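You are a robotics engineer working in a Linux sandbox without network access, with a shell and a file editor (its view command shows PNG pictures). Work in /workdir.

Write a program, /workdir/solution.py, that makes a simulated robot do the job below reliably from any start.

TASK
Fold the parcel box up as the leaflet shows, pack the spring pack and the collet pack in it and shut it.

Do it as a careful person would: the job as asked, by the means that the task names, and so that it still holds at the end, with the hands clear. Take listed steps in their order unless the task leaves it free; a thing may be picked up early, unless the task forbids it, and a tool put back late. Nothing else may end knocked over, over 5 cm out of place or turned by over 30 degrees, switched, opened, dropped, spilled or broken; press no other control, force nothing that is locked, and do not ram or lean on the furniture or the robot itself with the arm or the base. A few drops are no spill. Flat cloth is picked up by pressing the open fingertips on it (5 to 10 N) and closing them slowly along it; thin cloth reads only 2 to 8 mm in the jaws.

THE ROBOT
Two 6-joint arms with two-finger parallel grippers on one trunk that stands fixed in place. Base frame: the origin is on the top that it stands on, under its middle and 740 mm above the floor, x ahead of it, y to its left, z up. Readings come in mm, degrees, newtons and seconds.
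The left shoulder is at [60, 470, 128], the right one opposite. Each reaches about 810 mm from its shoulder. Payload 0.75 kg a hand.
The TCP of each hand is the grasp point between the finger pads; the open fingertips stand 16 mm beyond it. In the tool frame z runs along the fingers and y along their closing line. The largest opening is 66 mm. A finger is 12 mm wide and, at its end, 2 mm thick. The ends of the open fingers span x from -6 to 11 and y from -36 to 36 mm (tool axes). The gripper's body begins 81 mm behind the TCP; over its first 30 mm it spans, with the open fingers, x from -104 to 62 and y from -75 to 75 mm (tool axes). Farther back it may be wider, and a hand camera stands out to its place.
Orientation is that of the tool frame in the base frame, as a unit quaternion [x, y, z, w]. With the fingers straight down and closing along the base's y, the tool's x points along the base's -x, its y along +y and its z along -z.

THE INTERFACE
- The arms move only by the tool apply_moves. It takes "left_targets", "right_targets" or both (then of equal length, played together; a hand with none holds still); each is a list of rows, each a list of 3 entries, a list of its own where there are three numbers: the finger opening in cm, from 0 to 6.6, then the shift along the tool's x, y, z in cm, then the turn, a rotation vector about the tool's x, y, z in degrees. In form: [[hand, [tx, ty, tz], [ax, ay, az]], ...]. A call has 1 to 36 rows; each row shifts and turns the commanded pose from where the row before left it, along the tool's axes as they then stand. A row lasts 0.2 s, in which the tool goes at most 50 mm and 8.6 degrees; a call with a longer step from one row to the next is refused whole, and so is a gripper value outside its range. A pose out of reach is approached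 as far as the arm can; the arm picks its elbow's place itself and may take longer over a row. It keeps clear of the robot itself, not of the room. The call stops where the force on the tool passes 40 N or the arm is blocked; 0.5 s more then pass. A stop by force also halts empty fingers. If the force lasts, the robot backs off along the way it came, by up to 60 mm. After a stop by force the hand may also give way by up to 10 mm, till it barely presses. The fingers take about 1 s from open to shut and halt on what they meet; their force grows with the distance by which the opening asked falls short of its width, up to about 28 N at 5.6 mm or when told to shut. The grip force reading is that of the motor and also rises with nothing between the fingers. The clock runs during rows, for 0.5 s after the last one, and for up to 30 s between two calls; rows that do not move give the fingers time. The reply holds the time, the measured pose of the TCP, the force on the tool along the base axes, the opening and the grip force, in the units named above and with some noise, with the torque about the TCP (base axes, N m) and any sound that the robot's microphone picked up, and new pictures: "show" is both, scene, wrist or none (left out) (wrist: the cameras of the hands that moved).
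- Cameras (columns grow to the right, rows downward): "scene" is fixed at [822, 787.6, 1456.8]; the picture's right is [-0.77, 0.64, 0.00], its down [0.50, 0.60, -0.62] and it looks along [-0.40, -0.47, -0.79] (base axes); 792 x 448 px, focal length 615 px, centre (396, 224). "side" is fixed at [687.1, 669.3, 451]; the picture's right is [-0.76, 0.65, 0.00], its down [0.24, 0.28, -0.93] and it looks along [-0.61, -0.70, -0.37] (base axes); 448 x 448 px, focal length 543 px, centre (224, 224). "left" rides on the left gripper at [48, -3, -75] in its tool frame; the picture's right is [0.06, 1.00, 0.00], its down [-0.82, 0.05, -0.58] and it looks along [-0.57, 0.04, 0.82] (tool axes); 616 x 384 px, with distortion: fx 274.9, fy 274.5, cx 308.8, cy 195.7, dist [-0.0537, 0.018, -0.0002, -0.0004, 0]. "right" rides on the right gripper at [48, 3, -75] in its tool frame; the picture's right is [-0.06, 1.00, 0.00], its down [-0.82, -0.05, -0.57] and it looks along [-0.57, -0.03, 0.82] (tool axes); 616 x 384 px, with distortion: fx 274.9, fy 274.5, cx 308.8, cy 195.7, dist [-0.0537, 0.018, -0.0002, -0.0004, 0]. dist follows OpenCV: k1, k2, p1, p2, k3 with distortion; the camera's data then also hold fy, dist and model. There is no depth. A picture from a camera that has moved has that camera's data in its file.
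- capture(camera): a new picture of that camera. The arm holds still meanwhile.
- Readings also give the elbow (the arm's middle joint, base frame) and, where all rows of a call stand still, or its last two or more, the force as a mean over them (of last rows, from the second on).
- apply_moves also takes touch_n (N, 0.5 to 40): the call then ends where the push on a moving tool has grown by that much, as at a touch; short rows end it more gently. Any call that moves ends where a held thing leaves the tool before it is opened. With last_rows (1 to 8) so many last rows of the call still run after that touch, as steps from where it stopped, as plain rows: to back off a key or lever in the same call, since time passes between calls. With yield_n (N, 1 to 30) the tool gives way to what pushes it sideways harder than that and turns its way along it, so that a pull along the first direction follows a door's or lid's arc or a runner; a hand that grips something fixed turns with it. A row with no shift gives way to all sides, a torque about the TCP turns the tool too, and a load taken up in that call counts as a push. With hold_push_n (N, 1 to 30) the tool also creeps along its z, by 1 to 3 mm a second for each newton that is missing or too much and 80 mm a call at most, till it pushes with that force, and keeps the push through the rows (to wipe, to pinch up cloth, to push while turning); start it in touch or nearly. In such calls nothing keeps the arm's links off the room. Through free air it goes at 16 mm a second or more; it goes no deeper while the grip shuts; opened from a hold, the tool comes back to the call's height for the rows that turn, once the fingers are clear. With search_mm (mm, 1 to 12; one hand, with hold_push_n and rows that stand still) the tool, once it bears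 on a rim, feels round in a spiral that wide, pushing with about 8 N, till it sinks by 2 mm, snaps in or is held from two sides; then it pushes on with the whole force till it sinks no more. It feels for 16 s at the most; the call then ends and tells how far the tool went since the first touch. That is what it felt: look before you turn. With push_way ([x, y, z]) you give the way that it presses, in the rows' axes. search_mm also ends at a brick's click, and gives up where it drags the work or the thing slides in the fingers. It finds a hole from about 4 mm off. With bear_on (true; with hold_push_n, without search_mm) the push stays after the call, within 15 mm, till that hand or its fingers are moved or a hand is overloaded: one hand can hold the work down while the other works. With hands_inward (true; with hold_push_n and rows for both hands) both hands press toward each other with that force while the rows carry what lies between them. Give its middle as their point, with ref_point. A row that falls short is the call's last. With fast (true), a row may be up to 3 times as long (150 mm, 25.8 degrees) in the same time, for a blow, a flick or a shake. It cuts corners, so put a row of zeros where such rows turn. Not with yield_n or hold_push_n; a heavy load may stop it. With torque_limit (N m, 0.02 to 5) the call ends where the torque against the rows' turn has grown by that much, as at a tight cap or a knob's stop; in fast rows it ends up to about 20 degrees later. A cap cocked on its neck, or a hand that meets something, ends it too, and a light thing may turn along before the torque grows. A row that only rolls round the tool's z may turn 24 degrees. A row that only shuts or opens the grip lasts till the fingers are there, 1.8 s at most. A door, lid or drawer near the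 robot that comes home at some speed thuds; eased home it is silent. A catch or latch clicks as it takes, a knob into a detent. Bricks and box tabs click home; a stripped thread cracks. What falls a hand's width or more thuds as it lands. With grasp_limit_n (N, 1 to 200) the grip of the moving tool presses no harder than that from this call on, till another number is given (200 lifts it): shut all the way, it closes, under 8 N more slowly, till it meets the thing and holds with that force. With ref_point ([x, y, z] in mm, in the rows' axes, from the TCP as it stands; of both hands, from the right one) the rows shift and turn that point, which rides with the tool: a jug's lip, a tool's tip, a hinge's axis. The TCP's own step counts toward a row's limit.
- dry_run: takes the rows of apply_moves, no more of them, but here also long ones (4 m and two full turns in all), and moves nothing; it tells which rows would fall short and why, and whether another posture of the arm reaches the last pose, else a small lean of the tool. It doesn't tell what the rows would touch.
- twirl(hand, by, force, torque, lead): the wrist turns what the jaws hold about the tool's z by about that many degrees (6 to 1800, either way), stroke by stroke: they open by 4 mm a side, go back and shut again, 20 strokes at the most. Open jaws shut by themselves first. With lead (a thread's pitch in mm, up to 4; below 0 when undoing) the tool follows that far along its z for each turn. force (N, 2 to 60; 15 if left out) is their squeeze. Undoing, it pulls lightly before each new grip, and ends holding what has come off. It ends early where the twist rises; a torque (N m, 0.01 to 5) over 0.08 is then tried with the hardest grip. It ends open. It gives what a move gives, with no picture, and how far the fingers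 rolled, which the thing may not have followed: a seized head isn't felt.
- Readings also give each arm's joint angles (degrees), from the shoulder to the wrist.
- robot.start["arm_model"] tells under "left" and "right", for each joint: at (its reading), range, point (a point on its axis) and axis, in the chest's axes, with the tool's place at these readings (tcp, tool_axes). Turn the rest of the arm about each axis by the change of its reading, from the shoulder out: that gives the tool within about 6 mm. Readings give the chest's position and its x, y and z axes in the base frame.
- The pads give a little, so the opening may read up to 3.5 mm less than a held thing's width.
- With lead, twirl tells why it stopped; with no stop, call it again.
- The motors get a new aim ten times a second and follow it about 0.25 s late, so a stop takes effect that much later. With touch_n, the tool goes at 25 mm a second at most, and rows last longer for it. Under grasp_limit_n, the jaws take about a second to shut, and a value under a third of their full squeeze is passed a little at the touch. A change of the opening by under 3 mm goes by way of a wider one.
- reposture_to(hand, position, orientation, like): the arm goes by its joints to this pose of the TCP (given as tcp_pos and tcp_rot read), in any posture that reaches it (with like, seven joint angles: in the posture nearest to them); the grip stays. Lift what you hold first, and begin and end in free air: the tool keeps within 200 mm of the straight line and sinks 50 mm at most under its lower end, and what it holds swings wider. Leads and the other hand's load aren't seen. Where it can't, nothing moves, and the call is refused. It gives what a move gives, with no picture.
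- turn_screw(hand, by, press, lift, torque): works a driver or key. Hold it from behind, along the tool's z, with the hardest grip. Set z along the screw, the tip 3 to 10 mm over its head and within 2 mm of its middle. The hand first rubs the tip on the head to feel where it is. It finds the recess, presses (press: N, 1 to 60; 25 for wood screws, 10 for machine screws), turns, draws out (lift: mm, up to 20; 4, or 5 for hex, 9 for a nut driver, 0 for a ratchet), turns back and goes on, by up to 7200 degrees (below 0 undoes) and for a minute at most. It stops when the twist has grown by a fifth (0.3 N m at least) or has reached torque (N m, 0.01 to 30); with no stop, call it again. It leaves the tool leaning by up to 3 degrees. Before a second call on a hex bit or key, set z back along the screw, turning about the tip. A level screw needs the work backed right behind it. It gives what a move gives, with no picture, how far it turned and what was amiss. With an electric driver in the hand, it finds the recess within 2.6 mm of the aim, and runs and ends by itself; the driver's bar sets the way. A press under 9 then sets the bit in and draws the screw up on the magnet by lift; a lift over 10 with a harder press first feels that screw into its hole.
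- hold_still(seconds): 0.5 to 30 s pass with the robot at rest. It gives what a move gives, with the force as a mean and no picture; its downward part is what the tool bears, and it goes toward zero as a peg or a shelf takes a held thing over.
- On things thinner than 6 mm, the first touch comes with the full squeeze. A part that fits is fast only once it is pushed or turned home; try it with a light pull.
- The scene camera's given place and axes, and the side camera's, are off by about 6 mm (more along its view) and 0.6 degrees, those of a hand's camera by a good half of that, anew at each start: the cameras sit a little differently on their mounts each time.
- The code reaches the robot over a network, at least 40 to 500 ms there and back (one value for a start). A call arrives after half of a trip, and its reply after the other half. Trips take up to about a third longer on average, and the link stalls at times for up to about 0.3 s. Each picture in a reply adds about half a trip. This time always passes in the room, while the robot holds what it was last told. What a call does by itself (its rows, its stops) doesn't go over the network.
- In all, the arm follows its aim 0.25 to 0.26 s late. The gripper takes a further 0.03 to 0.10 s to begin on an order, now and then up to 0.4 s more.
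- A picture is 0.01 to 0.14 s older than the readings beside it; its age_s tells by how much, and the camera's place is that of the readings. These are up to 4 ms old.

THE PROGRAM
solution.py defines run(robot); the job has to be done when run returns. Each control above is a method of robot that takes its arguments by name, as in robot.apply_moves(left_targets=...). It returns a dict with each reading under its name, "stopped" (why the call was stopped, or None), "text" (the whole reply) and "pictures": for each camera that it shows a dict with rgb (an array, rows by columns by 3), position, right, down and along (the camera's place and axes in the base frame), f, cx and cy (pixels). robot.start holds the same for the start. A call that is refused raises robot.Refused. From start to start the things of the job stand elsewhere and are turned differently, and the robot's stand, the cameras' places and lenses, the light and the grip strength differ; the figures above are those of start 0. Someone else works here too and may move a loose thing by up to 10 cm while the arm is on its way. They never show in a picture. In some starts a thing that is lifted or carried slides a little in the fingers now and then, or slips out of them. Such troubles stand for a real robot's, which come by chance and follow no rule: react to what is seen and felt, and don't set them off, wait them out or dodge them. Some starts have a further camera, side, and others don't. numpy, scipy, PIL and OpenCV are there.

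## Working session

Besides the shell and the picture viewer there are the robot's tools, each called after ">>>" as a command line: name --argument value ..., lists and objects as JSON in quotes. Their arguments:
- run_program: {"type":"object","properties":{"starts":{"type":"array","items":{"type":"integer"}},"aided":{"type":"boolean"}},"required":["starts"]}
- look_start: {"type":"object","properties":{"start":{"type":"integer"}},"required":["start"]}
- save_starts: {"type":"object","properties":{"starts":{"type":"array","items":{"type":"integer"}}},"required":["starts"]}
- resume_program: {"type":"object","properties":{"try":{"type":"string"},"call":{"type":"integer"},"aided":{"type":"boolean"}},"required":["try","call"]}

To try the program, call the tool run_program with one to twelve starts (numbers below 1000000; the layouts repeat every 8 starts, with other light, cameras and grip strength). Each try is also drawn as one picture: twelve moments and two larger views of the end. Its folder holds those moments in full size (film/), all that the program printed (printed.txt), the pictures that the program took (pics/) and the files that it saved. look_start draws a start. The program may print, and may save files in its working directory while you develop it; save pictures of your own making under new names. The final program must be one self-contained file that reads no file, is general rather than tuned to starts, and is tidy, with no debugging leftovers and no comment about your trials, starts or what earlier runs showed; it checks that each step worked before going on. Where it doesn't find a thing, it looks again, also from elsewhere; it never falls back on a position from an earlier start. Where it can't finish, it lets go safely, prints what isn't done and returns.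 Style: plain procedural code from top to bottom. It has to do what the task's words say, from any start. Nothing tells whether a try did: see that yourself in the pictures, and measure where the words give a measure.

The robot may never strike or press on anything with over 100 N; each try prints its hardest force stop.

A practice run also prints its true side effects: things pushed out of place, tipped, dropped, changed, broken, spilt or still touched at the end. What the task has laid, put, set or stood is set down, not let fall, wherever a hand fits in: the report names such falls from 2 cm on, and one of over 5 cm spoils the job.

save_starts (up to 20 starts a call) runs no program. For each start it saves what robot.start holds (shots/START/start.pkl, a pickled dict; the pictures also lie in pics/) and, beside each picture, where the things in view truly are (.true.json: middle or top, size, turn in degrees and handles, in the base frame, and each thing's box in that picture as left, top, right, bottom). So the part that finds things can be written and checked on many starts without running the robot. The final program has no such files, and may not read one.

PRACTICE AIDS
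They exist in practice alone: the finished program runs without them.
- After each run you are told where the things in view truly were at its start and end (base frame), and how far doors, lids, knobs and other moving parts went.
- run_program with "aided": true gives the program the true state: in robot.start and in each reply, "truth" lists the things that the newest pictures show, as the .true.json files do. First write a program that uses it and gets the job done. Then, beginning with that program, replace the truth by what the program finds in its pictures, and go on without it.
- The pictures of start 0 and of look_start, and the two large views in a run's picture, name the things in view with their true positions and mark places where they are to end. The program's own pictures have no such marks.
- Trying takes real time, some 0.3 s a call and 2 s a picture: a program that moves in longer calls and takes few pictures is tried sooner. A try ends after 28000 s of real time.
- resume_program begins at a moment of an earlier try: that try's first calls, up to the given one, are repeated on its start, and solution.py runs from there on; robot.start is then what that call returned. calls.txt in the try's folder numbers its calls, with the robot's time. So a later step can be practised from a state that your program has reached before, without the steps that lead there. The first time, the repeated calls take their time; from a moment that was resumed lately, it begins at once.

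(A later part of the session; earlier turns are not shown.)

```bash
cd /workdir/dev; cat e_lid.py f_main.py
```

```text
def tipped(angle):
    """The motion that tips the box onto its front edge."""
    return S['box'] @ turned(np.array([0, 98.1, 0]), [-np.radians(angle), 0, 0]) @ inv(S['box'])


def pinch_front():
    h, pinch = S['F'], front_pinch()
    hover(F=(raised(pinch, 80), 36))
    move({h: [(pinch, 36), (pinch, 0)]}, step=15, rest=3)
    check_grip(h, 5, 13)


def release_front():
    move({S['F']: [(None, 36)]}, rest=3)
    move({S['F']: [(raised(goal(S['F']), 75), None)]})


def slide_box(to):
    """Slide the box by its front wall."""
    pinch_front()
    S['box'] = to
    move({S['F']: [(front_pinch(), 0)]}, step=10, turn=2, rest=2)
    release_front()


def lid_grasp(r=22, **folds):
    return flap_grasp('flap', folds, 0, [-1, 0, 0], r)


def raise_back():
    """Tip the box to lift the lid off the bench, take the lid by its flap, push the ears in and raise the back wall."""
    h, k, pinch = S['F'], S['K'], front_pinch()

    def ears(b, z, lean):
        return tool([0, b, z], -tilted(toward(h), lean), toward(h), (8, 0, 16))

    flat = dict(back=-3, lid=0, flap=0)
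    pinch_front()
    hover(K=(tipped(30) @ lid_grasp(75, **flat), 66))
    move({h: [(tipped(t) @ pinch, 0) for t in range(0, 31, 5)]}, step=8, turn=3, rest=3)
    snap('tipped'); where(h)
    move({k: [(tipped(30) @ lid_grasp(**flat), grip) for grip in (66, 0)]}, rest=4)
    move({h: [(tipped(30 - t) @ pinch, 0) for t in range(0, 31, 5)],
          k: [(tipped(30 - t) @ lid_grasp(back=t / 5 - 3, lid=t / 6, flap=0.7 * t), 0) for t in range(0, 31, 5)]}, step=8, turn=3)
    check_grip(k, 0.8, 6)
    release_front()
    hover(F=(ears(-140, 80, 22), 56))
    move({h: [(ears(-145, 10, 10), 56)]}, free=[h])
    move({h: [(ears(-80, 10, 10), 56)]}, step=8)
    snap('ears')
    move({h: [(ears(-80, 8, 45), 56)]}, free=[h])
    move({h: [(ears(-80, 3, 45), 56), (pressed(h, ears(-80, 3, 45), -20 * UP, (8, 0, 16)), 56)]}, step=8)
    move({k: [(lid_grasp(back=t, lid=min(9, 5 + t / 4), flap=21 - 0.42 * t), 0) for t in np.linspace(3, 92, 15)]}, step=12, turn=3)
    snap('back'); where(k)
    move({k: [(lid_grasp(back=92 - 60 * t, lid=9 - 11 * t, flap=18 * t - 18), 0) for t in np.linspace(0, 1, 8)]}, step=15)
    move({k: [(None, 40)]}, rest=3)
    move({k: [(lid_grasp(70, back=30, lid=0, flap=0), 40), (raised(lid_grasp(70, back=30, lid=0, flap=0), 70), 40)]})
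    move({h: [(ears(-80, 3, 45), 10), (ears(-80, 14, 45), 10)]}, step=8)
    move({h: [(ears(-50, 40, 35), 10), (ears(-20, 90, 20), 10)]})


def crease_wing(s):
    h, k, name, slant = S['F'], S['K'], ('wing', s), np.radians(29 - 14 * s)

    def grasp(angle, back=0):
        P = panel_pose(name, {**S['folds'], name: angle})
        z = np.array([-s * np.sin(slant), np.cos(slant), 0])
        x = np.array([-s * np.cos(slant), -np.sin(slant), 0])
        return tool(at(P, np.array([s * 108, -292, 1.5]) - back * z), P[:3, :3] @ z, P[:3, :3] @ x, (3, 0, 16))

    hold, start = holding_pose(h, 0, -30, 30), S['folds'][name]
    hover(K=(raised(grasp(start, 40), 70), 50), F=(raised(hold, 90), 0))
    hold_down(h, hold, 20)
    move({k: [(grasp(start, 39), 50)]}, free=[k])
    move({k: [(grasp(start), 50), (grasp(start), 0)]}, step=12, rest=4)
    check_grip(k, 0.8, 6)
    move({k: [(grasp(t), 0) for t in np.linspace(start, 110, 12)]}, turn=6)
    snap('over'); where(k)
    move({k: [(grasp(t), 0) for t in range(105, 59, -10)]}, turn=6)
    move({k: [(None, 30)]}, rest=3)
    move({k: [(grasp(60, 40), 30), (raised(grasp(60, 40), 70), 30)]})
    lift_off(h, hold)


def crease_flap():
    h, k = S['F'], S['K']
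    hold = holding_pose(h, 0, -30, 30)
    hover(K=(raised(lid_grasp(58), 80), 50), F=(raised(hold, 90), 0))
    hold_down(h, hold, 20)
    move({k: [(lid_grasp(56), 50)]}, free=[k])
    move({k: [(lid_grasp(), 50), (lid_grasp(), 0)]}, rest=4)
    check_grip(k, 0.8, 6)
    move({k: [(lid_grasp(back=23, lid=3, flap=t), 0) for t in np.linspace(S['folds']['flap'], 120, 13)]}, step=15)
    snap('flap'); where(k)
    move({k: [(lid_grasp(back=23, lid=3, flap=t), 0) for t in range(110, 59, -10)]}, step=15)
    move({k: [(None, 40)]}, rest=3)
    move({k: [(lid_grasp(70, back=23, lid=3, flap=58), 40)]})
    lift_off(h, hold)


def pack_grasp(P):
    """The grasp from above across a pack that lies at pose P."""
    P = inv(S['box']) @ P
    return tool(P[:3, 3] + 3 * UP, -UP, -P[:3, 0] * np.sign(P[0, 0]), (3, 0, 16))


def view_pack(name, P):
    """Look closely at where a pack should lie, and give its pose if it does."""
    h, grasp = S['F'], pack_grasp(P)
    hover(F=(raised(grasp, 115) @ mat([30, 0, 0]), 66))
    clear, P = search_pack(glance([h])[0], name, P[:3, 3], 60, 1.25, P[2, 3])
    packed(name, clear, P)  # DEBUG
    return P if clear > 0.2 else None


def find_pack(name):
    """Seek a pack in the scene picture and from the hands' cameras, and look closely at the likeliest places."""
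    for _ in range(2):
        go_to_rest()
        views = [scene_view(), *glance(HANDS)]
        finds = [search_pack(view, name, S['box'][:3, 3] * [0.8, 3, 0], 420, 2.5, 0) for view in views]
        for clear, P in sorted(finds, key=lambda find: -find[0]):
            P = view_pack(name, P) if clear > 0.08 else None
            if P is not None:
                return P
    raise Mishap(f'the {name} pack is not to be seen')


def draw_out(P):
    """Where a pack lies once two fingertips have drawn it away from the arm's own base, which leaves no room to grasp it."""
    h, B = S['F'], inv(S['box'])
    centre = at(B, P[:3, 3])
    radius = centre - at(B, S[h]['pt'][0] * [1, 1, 0])
    distance = np.linalg.norm(radius)
    way = unit([max(radius[0], 0.25 * distance), radius[1], 0])
    travel = (225 - distance) * distance / (way @ radius)

    def press(along):
        return tool(centre + np.clip(140 / distance - 1, 0, 0.12) * radius + along * way + 18 * UP, -tilted(way, 25), -way, (-2, 0, 16))

    hover(F=(raised(press(0), 95), 30))
    hold_down(h, press(0), 9)
    move({h: [(pressed(h, press(travel + 3), -9 * UP), 30)]}, step=10, rest=2)
    lift_off(h, press(travel))
    return mat(S['box'][:3, :3] @ way * travel) @ P


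def put_pack(name, b):
    h, put = S['F'], tool([0, b, 6], -UP, [-1, 0, 0], (3, 0, 16))
    P = find_pack(name)
    if np.linalg.norm((P[:3, 3] - S[h]['pt'][0])[:2]) < 200:
        P = view_pack(name, draw_out(P))
        if P is None:
            raise Mishap(f'the {name} pack is not where it was drawn to')
    grasp = pack_grasp(P)
    move({h: [(raised(grasp, 25), 66)]}, free=[h])
    move({h: [(grasp, 66), (grasp, 0)]}, step=12, rest=3)
    where(h)
    check_grip(h, 40, 48)
    move({h: [(raised(grasp, 75), 0), (raised(put, 72), 0), (raised(put, 10), 0)]}, free=[h])
    check_grip(h, 40, 48)
    move({h: [(put, 0), (put, 54)]}, step=5, rest=3)
    move({h: [(raised(put, 85), 54)]})
    P = view_pack(name, mat(at(S['box'], [0, b, 3]), frame(UP, S['box'][:3, 0])))
    if P is None or np.abs(at(inv(S['box']), P[:3, 3])).max() > 66:
        raise Mishap(f'the {name} pack is not in the box')


def lid_frame(back, lid):
    """The lid's frame: origin in the middle of its crease, y along it toward the flap, z out of its outer face."""
    return panel_pose('lid', dict(back=back, lid=lid)) @ mat([0, -149.5, 1.5], np.diag([1.0, -1, -1]))


def tuck_wings():
    """Raise the lid, squeeze its wings together and lower them in between the side walls."""
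    h, k = S['F'], S['K']

    def lid_at(angle):
        back = min(90, angle - np.interp(angle, [30, 115], [7, 28])) if angle < 118 else 90
        return lid_frame(back, angle - back)

    def corner(angle, a, off=0, force=0):
        L = lid_at(angle)
        slant, dive = np.radians([np.interp(angle, [30, 115, 150], [66, 20, -10]), np.interp(angle, [30, 80], [8, 27])])
        line, out = np.array([np.cos(dive), 0, -np.sin(dive)]), np.array([np.sin(dive), 0, np.cos(dive)])
        z = -np.cos(slant) * out - np.sin(slant) * np.array([0, 1, 0])
        x = np.cross(z, line)
        T = tool(at(L, np.array([a, 148, off + 1.5]) + (33 - 66 * np.array([1, 0, 0])) * line), L[:3, :3] @ z, L[:3, :3] @ x * -np.sign(x[1]), (3, 0, 16))
        return (pressed(k, T, [-force, 0, 0]) if force else T), 66

    def finger(angle, a, force=0):
        T = tool(at(lid_at(angle), [-a, 142, -28]), [0.47, -0.62, -0.62], [0, 1, -1], (3, 0, 16))
        return (pressed(h, T, [force, 0, 0]) if force else T), 0

    under, pinch = corner(30, 125, 25)[0], front_pinch()
    tip = np.clip((34 - S['folds']['back'] - S['folds']['lid']) / 2, 0, 12)
    pinch_front()
    hover(K=(raised(under @ mat([0, 0, -70]), 165), 66))
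    move({h: [(tipped(tip) @ pinch, 0)]}, turn=3)
    move({k: [(under @ mat([0, 0, -70]), 66), (under, 66)]})
    snap('under'); where(k)
    move({h: [(pinch, 0)], k: [corner(30, 125)]}, step=8, turn=3)
    move({k: [corner(t, 125) for t in np.linspace(35, 115, 15)]}, step=15, turn=4)
    snap('raised'); where(k)
    release_front()
    hover(F=(finger(115, 135)[0] @ mat([0, 0, -60]), 0))
    move({h: [finger(115, 122)]}, free=[h])
    move({h: [finger(115, 108), finger(115, 84, 5)], k: [corner(115, 108), corner(115, 82, 0, 5)]}, step=6, rest=2)
    snap('squeezed'); where(h); where(k)
    angles = np.linspace(115, 152, 10)
    move({h: [finger(t, 84, 5) for t in angles], k: [corner(t, 82, 0, 5) for t in angles]}, step=8, turn=3)
    snap('lowered'); where(h); where(k)
    move({h: [finger(152, 90), finger(152, 115)], k: [corner(152, 90), corner(152, 100)]}, step=8)
    move({h: [(raised(goal(h), 90), None)], k: [(raised(goal(k), 50), None)]})


def tuck_flap():
    """Bend the flap in behind the front wall, with the other hand behind the box, and press the lid home."""
    h, k = S['F'], S['K']

    def astride(angle, l, off=0, force=0):
        L = lid_frame(90, angle)
        T, gap = two_tips(at(L, [0, l, off - 17])[1:], at(L, [0, 160, off + 1.5])[1:], -30, 1)
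        return (pressed(h, T, [0, -force, 0]) if force else T), min(66, gap + 1)

    def behind(b, force=0, up=0):
        T = tool([-30, b, 44 + up], -tilted(toward(k), 40), toward(k), (-2, 0, 16))
        return (pressed(k, T, [0, force, 0]) if force else T), 50

    angle = S['folds']['lid'] + S['folds']['back'] - 90
    hover(F=astride(angle, 208, 60), K=behind(-130, 0, 70))
    move({h: [astride(angle, 208), astride(68, 208)]}, step=10)
    move({k: [behind(-115), behind(-99)]}, step=12)
    move({h: [astride(70, 197), astride(70, 179, 0, 8)], k: [behind(-98), behind(-98, 8)]}, step=4, rest=4)
    snap('flap'); where(h); where(k)
    move({h: [astride(t, 179, 0, 8) for t in (76, 82)]}, step=4, rest=2)
    snap('lid82'); where(h)
    move({h: [astride(82, 185), astride(82, 208)], k: [behind(-98), behind(-99)]}, step=4, rest=3)
    T, gap = astride(90, 208)
    move({h: [(T, gap), (pressed(h, T, -10 * UP), gap)]}, step=5, rest=2)
    snap('home'); where(h)
    move({h: [(T, gap), astride(90, 208, 15), astride(90, 208, 90)], k: [behind(-100), behind(-120), behind(-130, 0, 90)]})


def glance(hands):
    """Fresh views from these hands' cameras."""
    play({h: [] for h in hands}, show='wrist')
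    return [make_view(S['last']['pictures'][h], camera_pose(h, S[h]['q']), *S[h]['traits']) for h in hands]


def scene_view():
    picture = S['robot'].capture(camera='scene')['pictures']['scene']
    return make_view(picture, given_pose(picture), *camera_traits([picture]))


def go_to_rest(height=0):
    hover(**{role: (raised(rest_pose(S[role]), height), 66) for role in 'FK'})


def let_go():
    """Take the load off the hands, open them and draw them clear."""
    def ease(h):
        return true_pose(h), S[h]['grip']

    def release(h):
        width = S['last'][h + '_grip_width']
        return None, min(66, width + 14) if S[h]['grip'] < width - 0.8 else S[h]['grip']

    def back_off(h):
        return goal(h) @ mat([0, 0, -35]), None

    def rise(h):
        return raised(goal(h), np.clip(160 - at(goal(h), HULL)[:, 2].min(), 0, 150)), None

    for aim in (ease, release, back_off, rise):
        for h in HANDS:
            try:
                move({h: [aim(h)]}, step=10, rest=3)
            except Mishap as mishap:
                print(f'While letting go: {mishap}.')


def survey():
    """Find the blank, and learn from views of it where each hand truly is."""
    view = scene_view()
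    _, box = max((search_box([view], plan_frame(210, 0, yaw), S['folds'], 150, range(-30, 31, 3), 10) for yaw in (0, np.pi)), key=lambda find: find[0])
    shots = []
    for q in np.radians(SURVEY):
        n = 1 + int(max(np.degrees(np.abs(q - S[h]['goal']).max()) for h in HANDS) / 7)
        play({h: [(p, 66) for p in np.linspace(S[h]['goal'], q, n + 1)[1:]] for h in HANDS}, rest=2, free=HANDS, show='wrist')
        shots += [(h, S[h]['q'], S['last']['pictures'][h]) for h in HANDS]
    for h in HANDS:
        S[h]['traits'] = camera_traits([picture for hand, _, picture in shots if hand == h])
    arms, box, agreeing = calibrate(shots, box)
    if agreeing < 5:
        raise Mishap('the views of the flat blank do not agree')
    for h in HANDS:
        correct_arm(h, *arms[h])
    S['box'], (S['F'], S['K']) = box, HANDS if box[1, 1] > 0 else HANDS[::-1]
    calibrated(agreeing)  # DEBUG


def look(guesses, creases=()):
    """Find the box and measure these creases; if it is not where it was, seek it in the scene picture and look from higher up."""
    expected = guesses[0], S['box']  # DEBUG
    for height in (0, 60, 110):
        go_to_rest(height)
        fit, box, folds = locate(glance(HANDS), S['box'], guesses, creases)
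        looked(creases, fit, box, folds, expected)  # DEBUG
        if fit > SURE - 0.12:
            S['box'], S['folds'] = box, folds
            return
        S['box'], creases = search_box([scene_view()], S['box'], folds, 150, range(-30, 31, 3), 8)[1], PANELS
    raise Stuck('the box cannot be made out')


def attempt(what, step, *args):
    try:
        step(*args)
        return True
    except Mishap as mishap:
        print(f'Trouble with {what}: {mishap}.')
        trace()  # DEBUG
        let_go()
        return False


def bring_to(nearest, farthest, b):
    """Have the box square to the robot, so far ahead of the mast and b toward the front hand, where both hands have room."""
    side, margin = np.sign(S['box'][1, 1]), min(14, (farthest - nearest) / 2)
    for _ in range(4):
        x = S['box'][0, 3]
        place = plan_frame(np.clip(x, nearest + margin, farthest - margin), b * side, np.pi * (side > 0))
        if nearest <= x <= farthest and abs(S['box'][1, 3] - b * side) < 9 and gap(place, S['box'])[1] < 3:
            return
        attempt('sliding the box', slide_box if S['folds']['front'] > 75 else slide_blank, place)
        look([S['folds']])


def secure(what, place, outcome, step, *args):
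    """Repeat a step till it has worked. The outcome gives the usual and the least angle of each crease that it bends."""
    for _ in range(4):
        if place:
            bring_to(*place)
        guesses = [{**S['folds'], **{name: usual for name, (usual, _) in outcome.items()}}, S['folds']]
        smooth = attempt(what, step, *args)
        look(guesses[::1 if smooth else -1] if outcome else guesses[:1], outcome)
        if (smooth or outcome) and all(S['folds'][name] >= least for name, (_, least) in outcome.items()):
            return
    raise Stuck(f'{what} keeps going wrong')


SURVEY = [[-21, -24, 144, 57, 90, 50], [23, 3, 115, 33, 87, -85], [46, 16, 81, 15, 86, -128],
          [108, 1, 124, -50, 75, -54], [114, -7, 128, -53, 71, 24], [63, -8, 118, 30, 55, 72], [55, -11, 111, 6, 72, -36]]


def stages():
    """The job's steps: what each does, where the box has to be for it, its outcome, and its function."""
    middle, forward, ways = (206, 218, -20), (220, 232, 66), (1, -1)
    open_lid = {'back': (25, 12), 'lid': (0, -9)}
    latched = {'front': (90, 80), 'top': (84, 0), 'inner': (95, 0), **{name: (89, 0) for s in ways for name in (('side', s), ('ear', s, 1))}}
    return [('the far side wall', (160, 197, -25), {('side', 1): (66, 55)}, fold_side, 1),
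            ('the near side wall', (219, 231, -32), {('side', -1): (66, 55)}, fold_side, -1),
            *[('an ear', middle, {('ear', s, e): (71, 55)}, fold_ear, s, e) for e in ways for s in (-1, 1)],
            ('the crease of the inner wall', middle, {'front': (1, -9), 'top': (61, 45)}, crease_top),
            ('the front wall', middle, {'front': (48, 38), 'top': (50, 35)}, raise_front),
            ('the inner wall', middle, latched, roll_front),
            ('the back wall', forward, {**open_lid, 'flap': (0, -9), **{('ear', s, -1): (82, 0) for s in ways}}, raise_back),
            *[('a wing', forward, {**open_lid, ('wing', s): (56, 40)}, crease_wing, s) for s in ways],
            ('the flap', forward, {**open_lid, 'flap': (60, 40)}, crease_flap),
            ('the spring pack', None, {}, put_pack, 'spring', -33),
            ('the collet pack', None, {}, put_pack, 'collet', 33),
            ('tucking the wings in', forward, {'back': (90, 75), 'lid': (59, 40), **{('wing', s): (87, 0) for s in ways}}, tuck_wings),
            ('shutting the lid', None, {'lid': (91, 84), 'flap': (89, 75)}, tuck_flap)]
```

```bash
cd /workdir/dev; cat dbg.py exp10.py build.sh resume.sh t_cal.py t_lib.py
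```

```text
import pickle, sys
np.set_printoptions(suppress=True, linewidth=200, precision=1)
SHOWN, LOG, DBG = {}, [], dict(G=np.eye(4), truth=False, snaps=True)


def print(*a):
    import builtins
    with open('story.txt', 'a') as f:
        builtins.print(*a, file=f)
    if DBG.get('mock') or not str(a[0]).startswith((' ', '[', '--', 'calib')):
        builtins.print(*a)


def slim(r):
    pics = {c: {**p, 'rgb': cv2.imencode('.jpg', np.asarray(p['rgb'])[:, :, ::-1], [cv2.IMWRITE_JPEG_QUALITY, 97 if c != 'scene' else 85, cv2.IMWRITE_JPEG_SAMPLING_FACTOR, 0x111111])[1]} for c, p in (r.get('pictures') or {}).items()}
    return {**r, 'pictures': pics}


def record(r, tag=''):
    if not DBG.get('mock'):
        LOG.append(dict(r=slim(r), tag=tag, box=S.get('box', np.eye(4)), folds=dict(S['folds']), **{h: dict(q=S[h]['q'], goal=S[h]['goal'], cam=camera_pose(h, S[h]['q']) if 'mount' in S[h] else None, gain=S[h].get('traits', [None])[0], true=true_pose(h), aim=goal(h)) for h in HANDS}))


def dump():
    pickle.dump(dict(log=LOG, start=slim(S['robot'].start), G=DBG['G']), open('log.pkl', 'wb'))


def key_of(n, mirror):
    w = n.replace('parcel box ', '').split()
    s = (1 if w[0] == 'left' else -1) * mirror
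    if w[0] in ('left', 'right'):
        return ('side', s) if w[1] == 'side' else ('wing', s) if w[-1] == 'wing' else ('ear', s, 1 if w[1] == 'front' else -1)
    return {'front wall': 'front', 'wall top': 'top', 'inner wall': 'inner', 'back wall': 'back', 'lid': 'lid', 'lid flap': 'flap'}.get(' '.join(w))


def short(k):
    return k if isinstance(k, str) else k[0][0] + ''.join('+' if x > 0 else '-' for x in k[1:])


def true_state(r):
    things = {t['name']: t for t in r.get('truth') or []}
    P, Q = [], []
    for n, p in (('', (0, 0)), (' left side', (-91.2, 0)), (' right side', (91.2, 0)), (' front wall', (0, -96.6)), (' back wall', (0, 96.6))):
        t = things.get('parcel box' + n)
        if t:
            P.append(p); Q.append(t['pivot' if n else 'centre'][:2])
    B = None
    if len(P) > 1:
        P, Q = np.array(P) @ [1, 1j], np.array(Q) @ [1, 1j]
        yaw = np.angle(((Q - Q.mean()) * np.conj(P - P.mean())).sum())
        c = Q.mean() - P.mean() * np.exp(1j * yaw)
        B = DBG['G'] @ plan_frame(c.real, c.imag, yaw)
    mirror = round(np.linalg.det((S['box'] if B is None else B)[:3, :3]))
    return B, {key_of(n, mirror): t['now'] for n, t in things.items() if 'now' in t and n.startswith('parcel box ')}, things


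def box_err(B, T):
    D = inv(T) @ B
    return np.r_[D[:2, 3], np.degrees(np.arctan2(D[1, 0], D[0, 0]))]


def changes(folds):
    new = {k: v for k, v in folds.items() if abs(v - SHOWN.get(k, 0)) > 2.5}
    SHOWN.update(new)
    return sorted(f'{short(k)}={v:.0f}' for k, v in new.items())


def snap(tag='', cam='scene'):
    if DBG.get('mock') or not DBG['snaps']:
        return
    r = S['robot'].capture(camera=cam)
    record(r, tag)
    B, folds, things = true_state(r)
    tilt = things.get('parcel box', {}).get('tilt')
    print(f"  [{len(LOG)}] {tag}", '' if B is None else box_err(B, S['box']), f'tilt{tilt}' if tilt else '', *changes(folds), *[l for l in S['last']['text'].split('\n') if 'heard' in l.lower()])


def calibrated(n):
    B = true_state(S['last'])[0]
    if B is not None:
        DBG['G'] = S['box'] @ inv(B)
    print('calibrated', n, S['box'][:2, 3], *[np.degrees(S[h]['off']) for h in HANDS])


def mock_folds(**k):
    if DBG.get('mock'):
        S['folds'].update(k)


def looked(creases, q, box, fit, expected):
    B, folds, things = true_state(S['last'])
    LOG[-1].update(tag='look', creases=list(creases), expected=expected)
    print(f"[{len(LOG)}] t={S['last']['t']:.0f} look q{q:.2f}", box[:2, 3], f'moved{box_err(box, expected[1])}' if B is None else f"err{box_err(box, B)} moved{box_err(B, expected[1])}", *[f"{short(k)}:{fit[k]:.0f}" + (f"/{folds[k]:.0f}" if k in folds else '') for k in creases], '|', *changes(folds))
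    if DBG['truth'] and B is not None:
        box[:] = B
        fit.update(folds)


def where(h, tip=(0, 0, 16)):
    if DBG.get('mock'):
        return
    B = S['box']
    tip = np.array(tip, float) * [1, np.linalg.det(B[:3, :3]), 1]
    g = at(inv(B), at(fk(S[h], S[h]['goal'])[0], tip))
    p = at(inv(B), at(true_pose(h), tip))
    print(f"      {h[0]} at{p} off{p - g} F{np.array(S['last'][h + '_wrist_force']) @ B[:3, :3]} g{S['last'][h + '_grip_width']}")


def packed(name, clear, P):
    t = true_state(S['last'])[2].get(name + ' pack') if not DBG.get('mock') else None
    LOG[-1].update(tag='pack ' + name)
    print(f'  [{len(LOG)}] {name} clear {clear:.2f}', P if P is None else P[:3, 3], P if P is None else round(np.degrees(np.arctan2(P[1, 0], P[0, 0]))), t and (at(DBG['G'], t['centre']), t.get('turn', t.get('yaw')), t.get('tilt')))


def trace():
    import traceback
    print('    in', *[f'{f.name}:{f.lineno}' for f in traceback.extract_tb(sys.exc_info()[2])[1:]])


def edge(tag, h, name, along, width, sign):
    if DBG.get('mock'):
        return
    B, f, things = true_state(S['last'])
    if name not in f:
        return
    out = np.array([*PANELS[name][2], 0.0])
    e, way = on_panel(name, f, along, width, -1)
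    n = np.cross(np.cross(out, UP), way)
    p = at(inv(S['box'] if B is None else B) @ true_pose(h), np.array([3, sign * S[h]['grip'] / 2 * np.linalg.det(S['box'][:3, :3]), 16]))
    F = lambda h: (np.array(S["last"][h + "_wrist_force"]) @ S["box"][:3, :3]).round()
    print(f'  {short(name)} {tag} r{(p - e) @ way:5.1f} n{(p - e) @ n:4.1f} F{F(h)} H{F([k for k in HANDS if k != h][0])}', *[f'{short(k)}={v:.0f}' for k, v in f.items() if abs(v) > 0.6 and (k == name or isinstance(k, str))], '' if B is None else box_err(B, S['box']))


class Counted:
    def __init__(self, robot, n=0):
        self.robot, self.n, self.start, self.Refused = robot, n, robot.start, robot.Refused

    def __getattr__(self, name):
        def call(**k):
            self.n += 1
            return getattr(self.robot, name)(**k)
        return call


def checkpoint(i):
    if not DBG.get('mock'):
        pickle.dump(dict(S={k: v for k, v in S.items() if k not in ('robot', 'last', 'dbg')}, G=DBG['G'], n=S['robot'].n, i=i), open(f'ck{i}.pkl', 'wb'))


def restore(robot, blob):
    import base64
    ck = pickle.loads(base64.b64decode(blob))
    S.update(ck['S'], robot=Counted(robot, ck['n']), last=robot.start)
    DBG['G'] = ck['G']
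    return ck['i']


def run(robot):
    try:
        if 'BLOB' in globals() and robot.start['t'] > 1:
            first = restore(robot, BLOB)
        else:
            first = 0
            begin(Counted(robot))
            if not any(attempt('the survey', survey) for _ in range(3)):
                raise Stuck('the flat blank cannot be made out')
            look([S['folds']])
        for i, (what, *step) in list(enumerate(stages()))[first:globals().get('LAST', 99)]:
            if i in globals().get('ONLY', range(99)):
                checkpoint(i)
                print('--', i, what, S['robot'].n)
                secure(what, *step)
        print('DONE')
    except (Stuck, Mishap) as e:
        print('STUCK', e)
    finally:
        dump()
#!/bin/bash
cd /workdir; cat dev/a_core.py dev/b_card.py dev/c_see.py dev/d_steps.py dev/e_lid.py dev/f_main.py dev/dbg.py dev/$1.py > solution.py
#!/bin/bash
# resume.sh RUN_startS stage [last] [exp]: build solution.py that goes on from that stage's checkpoint; prints the call number
cd /workdir; dev/build.sh ${4:-exp10}
python3 - "$@" <<'P'
import sys,base64,pickle
b=open(f'runs/{sys.argv[1]}/ck{sys.argv[2]}.pkl','rb').read()
open('solution.py','a').write(f"\nBLOB = {base64.b64encode(b)!r}\nLAST = {sys.argv[3] if len(sys.argv)>3 else 99}\n")
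print('try',sys.argv[1],'call',pickle.loads(b)['n'])
P
"""t_cal.py runs: calibrate anew from a log's survey and compare the fingertips with the logged calibration."""
import sys; sys.path.insert(0,'dev')
from t_lib import *
np.set_printoptions(precision=1)
for run in sys.argv[1:]:
    L=load(run); t=time.time(); s=int(run.split('start')[1])
    p=S['robot'].start['pictures']['scene']; v=make_view(p,given_pose(p),*camera_traits([p]))
    r=[search_box([v],plan_frame(210,0,yaw),S['folds'],150,np.arange(-30,31,3),10) for yaw in (np.pi,0)]
    sc,B=max(r,key=lambda r:r[0])
    shots=[(h,l[h]['q'],l['r']['pictures'][h]) for l in L[:7] for h in HANDS if h in l['r']['pictures']]
    for h in HANDS: S[h]['traits']=camera_traits([p for k,q,p in shots if k==h])
    arms,B,n=calibrate(shots,B)
    for h in HANDS: correct_arm(h,*arms[h])
    B0=L[7]['box']; out=[]
    for h in HANDS:
        D=[]
        for l in L[8:]:
            p0=at(inv(B0)@l[h]['true'],[0,0,16])
            if p0[2]<60: D.append(at(inv(B)@fk(S[h],read_q(l['r'],h)+S[h]['off'])[0],[0,0,16])-p0) if h+'_tcp_pos' in l['r'] else 0
        out.append(f'{np.mean(D,0)} sd{np.std(D,0)}')
    print(run,[int(x[0]) for x in r],n,len(S['dbg'][1]),f"chi{np.mean(np.minimum(S['dbg'][0].fun[:-35]**2,9)):.2f}",*out,f'{time.time()-t:.0f}s')
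import sys,pickle,importlib.util,numpy as np,time,cv2,glob
sys.path.insert(0,'dev')
from util import LAY
sp=importlib.util.spec_from_file_location('sol','solution.py'); M=importlib.util.module_from_spec(sp); sp.loader.exec_module(M)
globals().update({k:getattr(M,k) for k in dir(M) if not k.startswith('__')})
def err(B,T):
    D=inv(T)@B; return np.r_[D[:2,3],np.degrees(np.arctan2(D[1,0],D[0,0]))].round(2)
def load(run):
    D=pickle.load(open(glob.glob(f'runs/{run}*/log.pkl')[0] if '_' not in run else f'runs/{run}/log.pkl','rb'))
    for r in [D['start']]+[l['r'] for l in D['log']]:
        for p in (r.get('pictures') or {}).values():
            if np.ndim(p['rgb'])<3: p['rgb']=cv2.imdecode(p['rgb'],1)[:,:,::-1].copy()
    class R: start=D['start']
    begin(R); S['folds']={k:0. for k in PANELS}; DBG['G']=D.get('G',np.eye(4))
    return D['log']
def overlay(v,T,box,folds,sc=1,flip=True):
    im=cv2.resize(np.uint8(np.clip(v['rgb'][:,:,::-1],0,255)),None,fx=sc,fy=sc,interpolation=cv2.INTER_CUBIC if sc>=1 else cv2.INTER_AREA)
    panel,local,uv,n,clear=outline(v,T,all_panels(box,folds))
    f,real=find_edges(v,uv,n,2.5) if len(uv) else ([],[])
    for u,r,d,k in zip(uv,real,f,n):
        cv2.circle(im,tuple(np.int32(((u+.5)*sc-.5)*16)),14,(0,int(255*r),int(255*(1-r))),-1,cv2.LINE_AA,4)
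    return im[::-1,::-1].copy() if flip else im
def cached(run):
    D=pickle.load(open(f'cache/{run}.pkl','rb'))
    shots=D['shots'] if D['shots']['left'] else pickle.load(open('cache/049_start31.pkl','rb'))['shots']
    tr={h:camera_traits([p for q,p in shots[h]]) for h in HANDS}
    for l in D['looks']: l['views']=[make_view(l['pics'][h],l['cams'][h],*tr[h]) for h in HANDS]
    return D['looks']
def sheet(ims,cols,name='m.png'):
    h=max(i.shape[0] for i in ims); w=max(i.shape[1] for i in ims)
    ims=[cv2.copyMakeBorder(i,0,h-i.shape[0],0,w-i.shape[1],0) for i in ims]
    while len(ims)%cols: ims.append(ims[0]*0)
    cv2.imwrite(name,np.vstack([np.hstack(ims[i:i+cols]) for i in range(0,len(ims),cols)]))
```

```bash
cd /workdir; sed -i 's/for l in L\[:7\] for h in HANDS if h in l/for l in L[:8] for h in HANDS if h in l/; s/B0=L\[7\]\[.box.\]/B0=L[9]["box"]/; s/for l in L\[8:\]/for l in L[9:]/' dev/t_cal.py; dev/build.sh exp10; ls runs | tail -12; python3 dev/t_cal.py 053_start32 053_start33 053_start35 053_start37; python3 dev/mock.py 2 | tail -40
```

```text
047_start24
048_start31
049_start24
049_start29
049_start31
050_start31
051_start2
052_start31
053_start32
053_start33
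053_start35
053_start37
053_start32 [72, 11] 7 14 chi0.30 [-0.1  0.3 -0.2] sd[0.1 0.1 0.1] [-0.  -0.3 -0.2] sd[0.1 0.1 0.1] 6s
053_start33 [65, 40] 7 14 chi0.42 [ 0.2 -0.  -0.4] sd[0.2 0.1 0.1] [-0.  -0.1 -0.2] sd[0.1 0.1 0.1] 6s
053_start35 [51, 11] 7 14 chi0.46 [ 0.2 -0.2 -0.6] sd[0.  0.1 0.1] [ 0.1 -0.4 -0.2] sd[0.1 0.  0. ] 6s
053_start37 [56, 43] 7 14 chi0.25 [ 0.2  0.1 -0.4] sd[0.1 0.1 0.1] [ 0.1 -0.1  0.1] sd[0.1 0.1 0.1] 6s
   set 45.6 -0.0 66.1
   seat 0.0 66.1
   set 47.2 -0.0 66.1
   seat 0.0 66.1
   set 44.8 -0.0 66.1
   seat 0.0 66.1
Trouble with the far side wall: the finger does not find the slit beside the ear.
    in fold_side:747 seat_in_slit:729
   set 46.4 -0.0 66.1
   seat 0.0 66.1
   set 45.6 -0.0 66.1
   seat 0.0 66.1
   set 47.2 -0.0 66.1
   seat 0.0 66.1
   set 44.8 -0.0 66.1
   seat 0.0 66.1
Trouble with the far side wall: the finger does not find the slit beside the ear.
    in fold_side:747 seat_in_slit:729
   set 46.4 -0.0 66.1
   seat 0.0 66.1
   set 45.6 -0.0 66.1
   seat 0.0 66.1
   set 47.2 -0.0 66.1
   seat 0.0 66.1
   set 44.8 -0.0 66.1
   seat 0.0 66.1
Trouble with the far side wall: the finger does not find the slit beside the ear.
    in fold_side:747 seat_in_slit:729
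   set 46.4 -0.0 66.1
   seat 0.0 66.1
   set 45.6 -0.0 66.1
   seat 0.0 66.1
   set 47.2 -0.0 66.1
   seat 0.0 66.1
   set 44.8 -0.0 66.1
   seat 0.0 66.1
Trouble with the far side wall: the finger does not find the slit beside the ear.
    in fold_side:747 seat_in_slit:729
STUCK the far side wall keeps going wrong
calls 138 time 231
```

```bash
cd /workdir; cat dev/mock.py
```

```text
"""Run solution.py on a kinematic stand-in and print the small clearances of each call."""
import sys,pickle,importlib.util,numpy as np
sys.path.insert(0,'dev')
from util import LAY
from scipy.spatial import cKDTree
from scipy.spatial.transform import Rotation as Rot
sp=importlib.util.spec_from_file_location('sol','solution.py'); M=importlib.util.module_from_spec(sp); sp.loader.exec_module(M)
def boxpts(x0,x1,y0,y1,z0,z1,d=7):
    g=np.stack(np.meshgrid(*[np.linspace(a,b,max(2,int((b-a)/d)+1)) for a,b in((x0,x1),(y0,y1),(z0,z1))],indexing='ij'),-1)
    m=np.ones(g.shape[:3],bool); m[1:-1,1:-1,1:-1]=False; return g[m]
BODY=dict(rail=boxpts(-37,25,-75,75,-104,-76),cam=boxpts(25,62,-22,22,-96,-72),big=np.vstack([boxpts(-110,-55,-22,22,-140,-92),boxpts(-55,-30,-15,15,-130,-105)]),motor=boxpts(-35,35,-35,35,-180,-104),wrist=boxpts(-40,40,-40,40,-235,-180,10))
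def fingers(g):
    P=[]
    for z in np.arange(16,-77,-4.):
        x0,x1=np.interp(-z,[-16,52],[-3,-28]),np.interp(-z,[-16,52],[9,28]); y0=np.interp(-z,[-16,55],[0,6.5]); y1=np.interp(-z,[-16,35,55],[1.5,23,27])
        p=boxpts(x0,x1,y0,y1,z,z,4)+[0,g/2,0]; P+=[p,p*[1,-1,1]]
    return np.unique(np.vstack(P),axis=0)
def cardpts(name):
    import cv2
    poly=np.array(M.PANELS[name][3],np.float32); P=[]
    for a,b in zip(poly,np.roll(poly,1,0)): P+=list(np.linspace(a,b,int(np.linalg.norm(a-b)/3)+2))
    P+=[(x,y) for x in np.arange(poly[:,0].min(),poly[:,0].max(),4) for y in np.arange(poly[:,1].min(),poly[:,1].max(),4) if cv2.pointPolygonTest(poly,(float(x),float(y)),False)>0]
    return cKDTree(np.c_[np.array(P),np.full(len(P),1.5)])
CARD={k:cardpts(k) for k in M.PANELS}
class Refused(Exception): pass
class Robot:
    mock=True; Refused=Refused
    def __init__(s,n,pose=None):
        s.start=pickle.load(open(f'shots/{n}/start.pkl','rb')); s.start['mock']=True; x,y,a=pose or LAY[n%8]; s.box=M.plan_frame(x,y,np.radians(a)); s.folds={}; s.front=n%8==7; s.r=dict(s.start); s.r['pictures']={}; s.n=0; s.t=0
    def apply_moves(s,**k): return s.r
    def hold_still(s,**k): return s.r
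R=Robot(int(sys.argv[1]),[float(x) for x in sys.argv[2].split(',')] if len(sys.argv)>2 else None)
import os
for kv in os.environ.get('FOLDS','').split():
    k,v=kv.split('=')
    for n in M.PANELS:
        if n==k or n[0]==k: R.folds[n]=float(v)
def play(tracks,rest=1,free=(),tag='',**o):
    S=M.S; worst={}; S['last']=R.r; n=len(next(iter(tracks.values()))); R.n+=1; R.t+=.2*(n+rest)+.5
    def put(k,d,lim=12):
        if d<lim: worst[k]=min(worst.get(k,99),d)
    for i in range(n):
        for h in tracks:
            S[h]['goal'],S[h]['grip']=tracks[h][i]; S[h]['q']=S[h]['goal']-S[h]['off']
            m=np.degrees(np.minimum(S[h]['goal']-S[h]['lim'][:,0],S[h]['lim'][:,1]-S[h]['goal']))
            put(f'{h[0]}.j{m.argmin()+1}',m.min(),5)
            if abs(S[h]['goal'][4])<.2: put(f'{h[0]}.wrist-straight',np.degrees(abs(S[h]['goal'][4])))
        if i%2 and i<n-1: continue
        W={}
        for h in M.HANDS:
            T,pts,_=M.fk(S[h],S[h]['goal']); W[h]={p:M.at(T,v) for p,v in dict(BODY,fing=fingers(S[h]['grip'])).items()}
            u=M.unit(pts[4]-pts[3]); e=M.frame(u,[.01,.02,1]); W[h]['arm']=pts[4]+boxpts(-33,33,-33,33,-270,0,14)@e.T
        for p,v in W['left'].items():
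            t=cKDTree(v)
            for q,w in W['right'].items(): put(f'l.{p}-r.{q}',t.query(w,distance_upper_bound=15)[0].min())
        for h in tracks:
            for p,v in W[h].items():
                rr=np.hypot(v[:,0],v[:,1]); put(f'{h[0]}.{p}-mast',min((rr-22).min(),np.hypot(np.maximum(rr-46,0),np.maximum(v[:,2]-75,0)).min()),22)
                for y in (470,-470): put(f'{h[0]}.{p}-base',np.hypot(np.maximum(np.hypot(v[:,0]-60,v[:,1]-y)-55,0),np.maximum(v[:,2]-170,0)).min())
                if p!='fing': put(f'{h[0]}.{p}-table',v[:,2].min())
                if R.front:
                    w=M.at(M.inv(M.mat([475,-22,0],M.rotm([0,0,np.radians(4)]))),v)
                    put(f'{h[0]}.{p}-leaflet',np.linalg.norm(np.maximum(0,np.c_[(-96.5+.364*w[:,2]-w[:,0])*.94,np.abs(w[:,1])-210,w[:,2]-265]),axis=1).min(),22)
                if not R.front: put(f'{h[0]}.{p}-behind',(v[:,0]+70+.36*v[:,2]).min())
                if p in('arm','wrist') and v[:,2].min()>300: continue
                loc=M.at(M.inv(S['box']),v)
                for k,t in CARD.items():
                    if p=='fing' and not sys._getframe(1).f_locals.get('joints'): continue
                    put(f'{h[0]}.{p}-{M.short(k)}',t.query(M.at(M.inv(M.panel_pose(k,S['folds'])),loc),distance_upper_bound=15)[0].min()-1.5,8)
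    if os.environ.get('Q'): print(R.n,*[(h[0],np.degrees(S[h]['goal']).round()) for h in tracks])
    if worst: print(R.n,[f.f_code.co_name+':'+str(f.f_lineno) for f in (sys._getframe(2),sys._getframe(3)) if f.f_code.co_name not in ('hover','hold_down')][0],' '.join(f'{k}={v:.0f}' for k,v in worst.items()))
    return True
M.play=play; M.pressed=lambda h,T,*a,**k:T; M.dump=lambda:None; M.DBG['mock']=True
PK={0:((79,306,-155),(217,252,161)),1:((13,286,165),(231,302,-177)),2:((42,240,-176),(198,307,-153)),3:((67,313,-155),(200,322,-144)),4:((49,296,148),(267,272,178)),5:((4,331,149),(189,345,-164)),6:((-2,275,139),(223,327,151)),7:((270,-292,-15),(34,-340,22))}
def survey():
    S=M.S; S['box']=R.box; S['F'],S['K']=M.HANDS if R.box[1,1]>0 else M.HANDS[::-1]
    for h in M.HANDS: S[h]['goal']=S[h]['q']=np.radians(M.SURVEY[-1])
    return True
def find_pack(name):
    x,y,a=PK[int(sys.argv[1])%8][name!='spring']; P=M.mat([x,y,0],M.rotm([0,0,np.radians(a)]))
    M.hover(F=(M.raised(M.pack_grasp(P),115)@M.mat([30,0,0]),66)); return P
def view_pack(name,P):
    M.hover(F=(M.raised(M.pack_grasp(P),115)@M.mat([30,0,0]),66)); return P
M.view_pack=view_pack; M.survey=survey; M.look=lambda g,*a:(M.go_to_rest(),M.S.update(folds=dict(g[0]))); M.check_grip=lambda *a:None; M.find_pack=find_pack
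_st=M.stages
if os.environ.get('FROM'):
    _sec=M.secure; _n=[0]
    def sec(*a):
        _n[0]+=1; M.play=play if _n[0]>int(os.environ['FROM']) else quick; _sec(*a)
    def quick(tracks,**o):
        for h,t in tracks.items():
            if t: M.S[h]['goal'],M.S[h]['grip']=t[-1]; M.S[h]['q']=t[-1][0]
    M.secure=sec
exec(os.environ.get('PATCH',''))
M.run(R); print('calls',R.n,'time',round(R.t))
```

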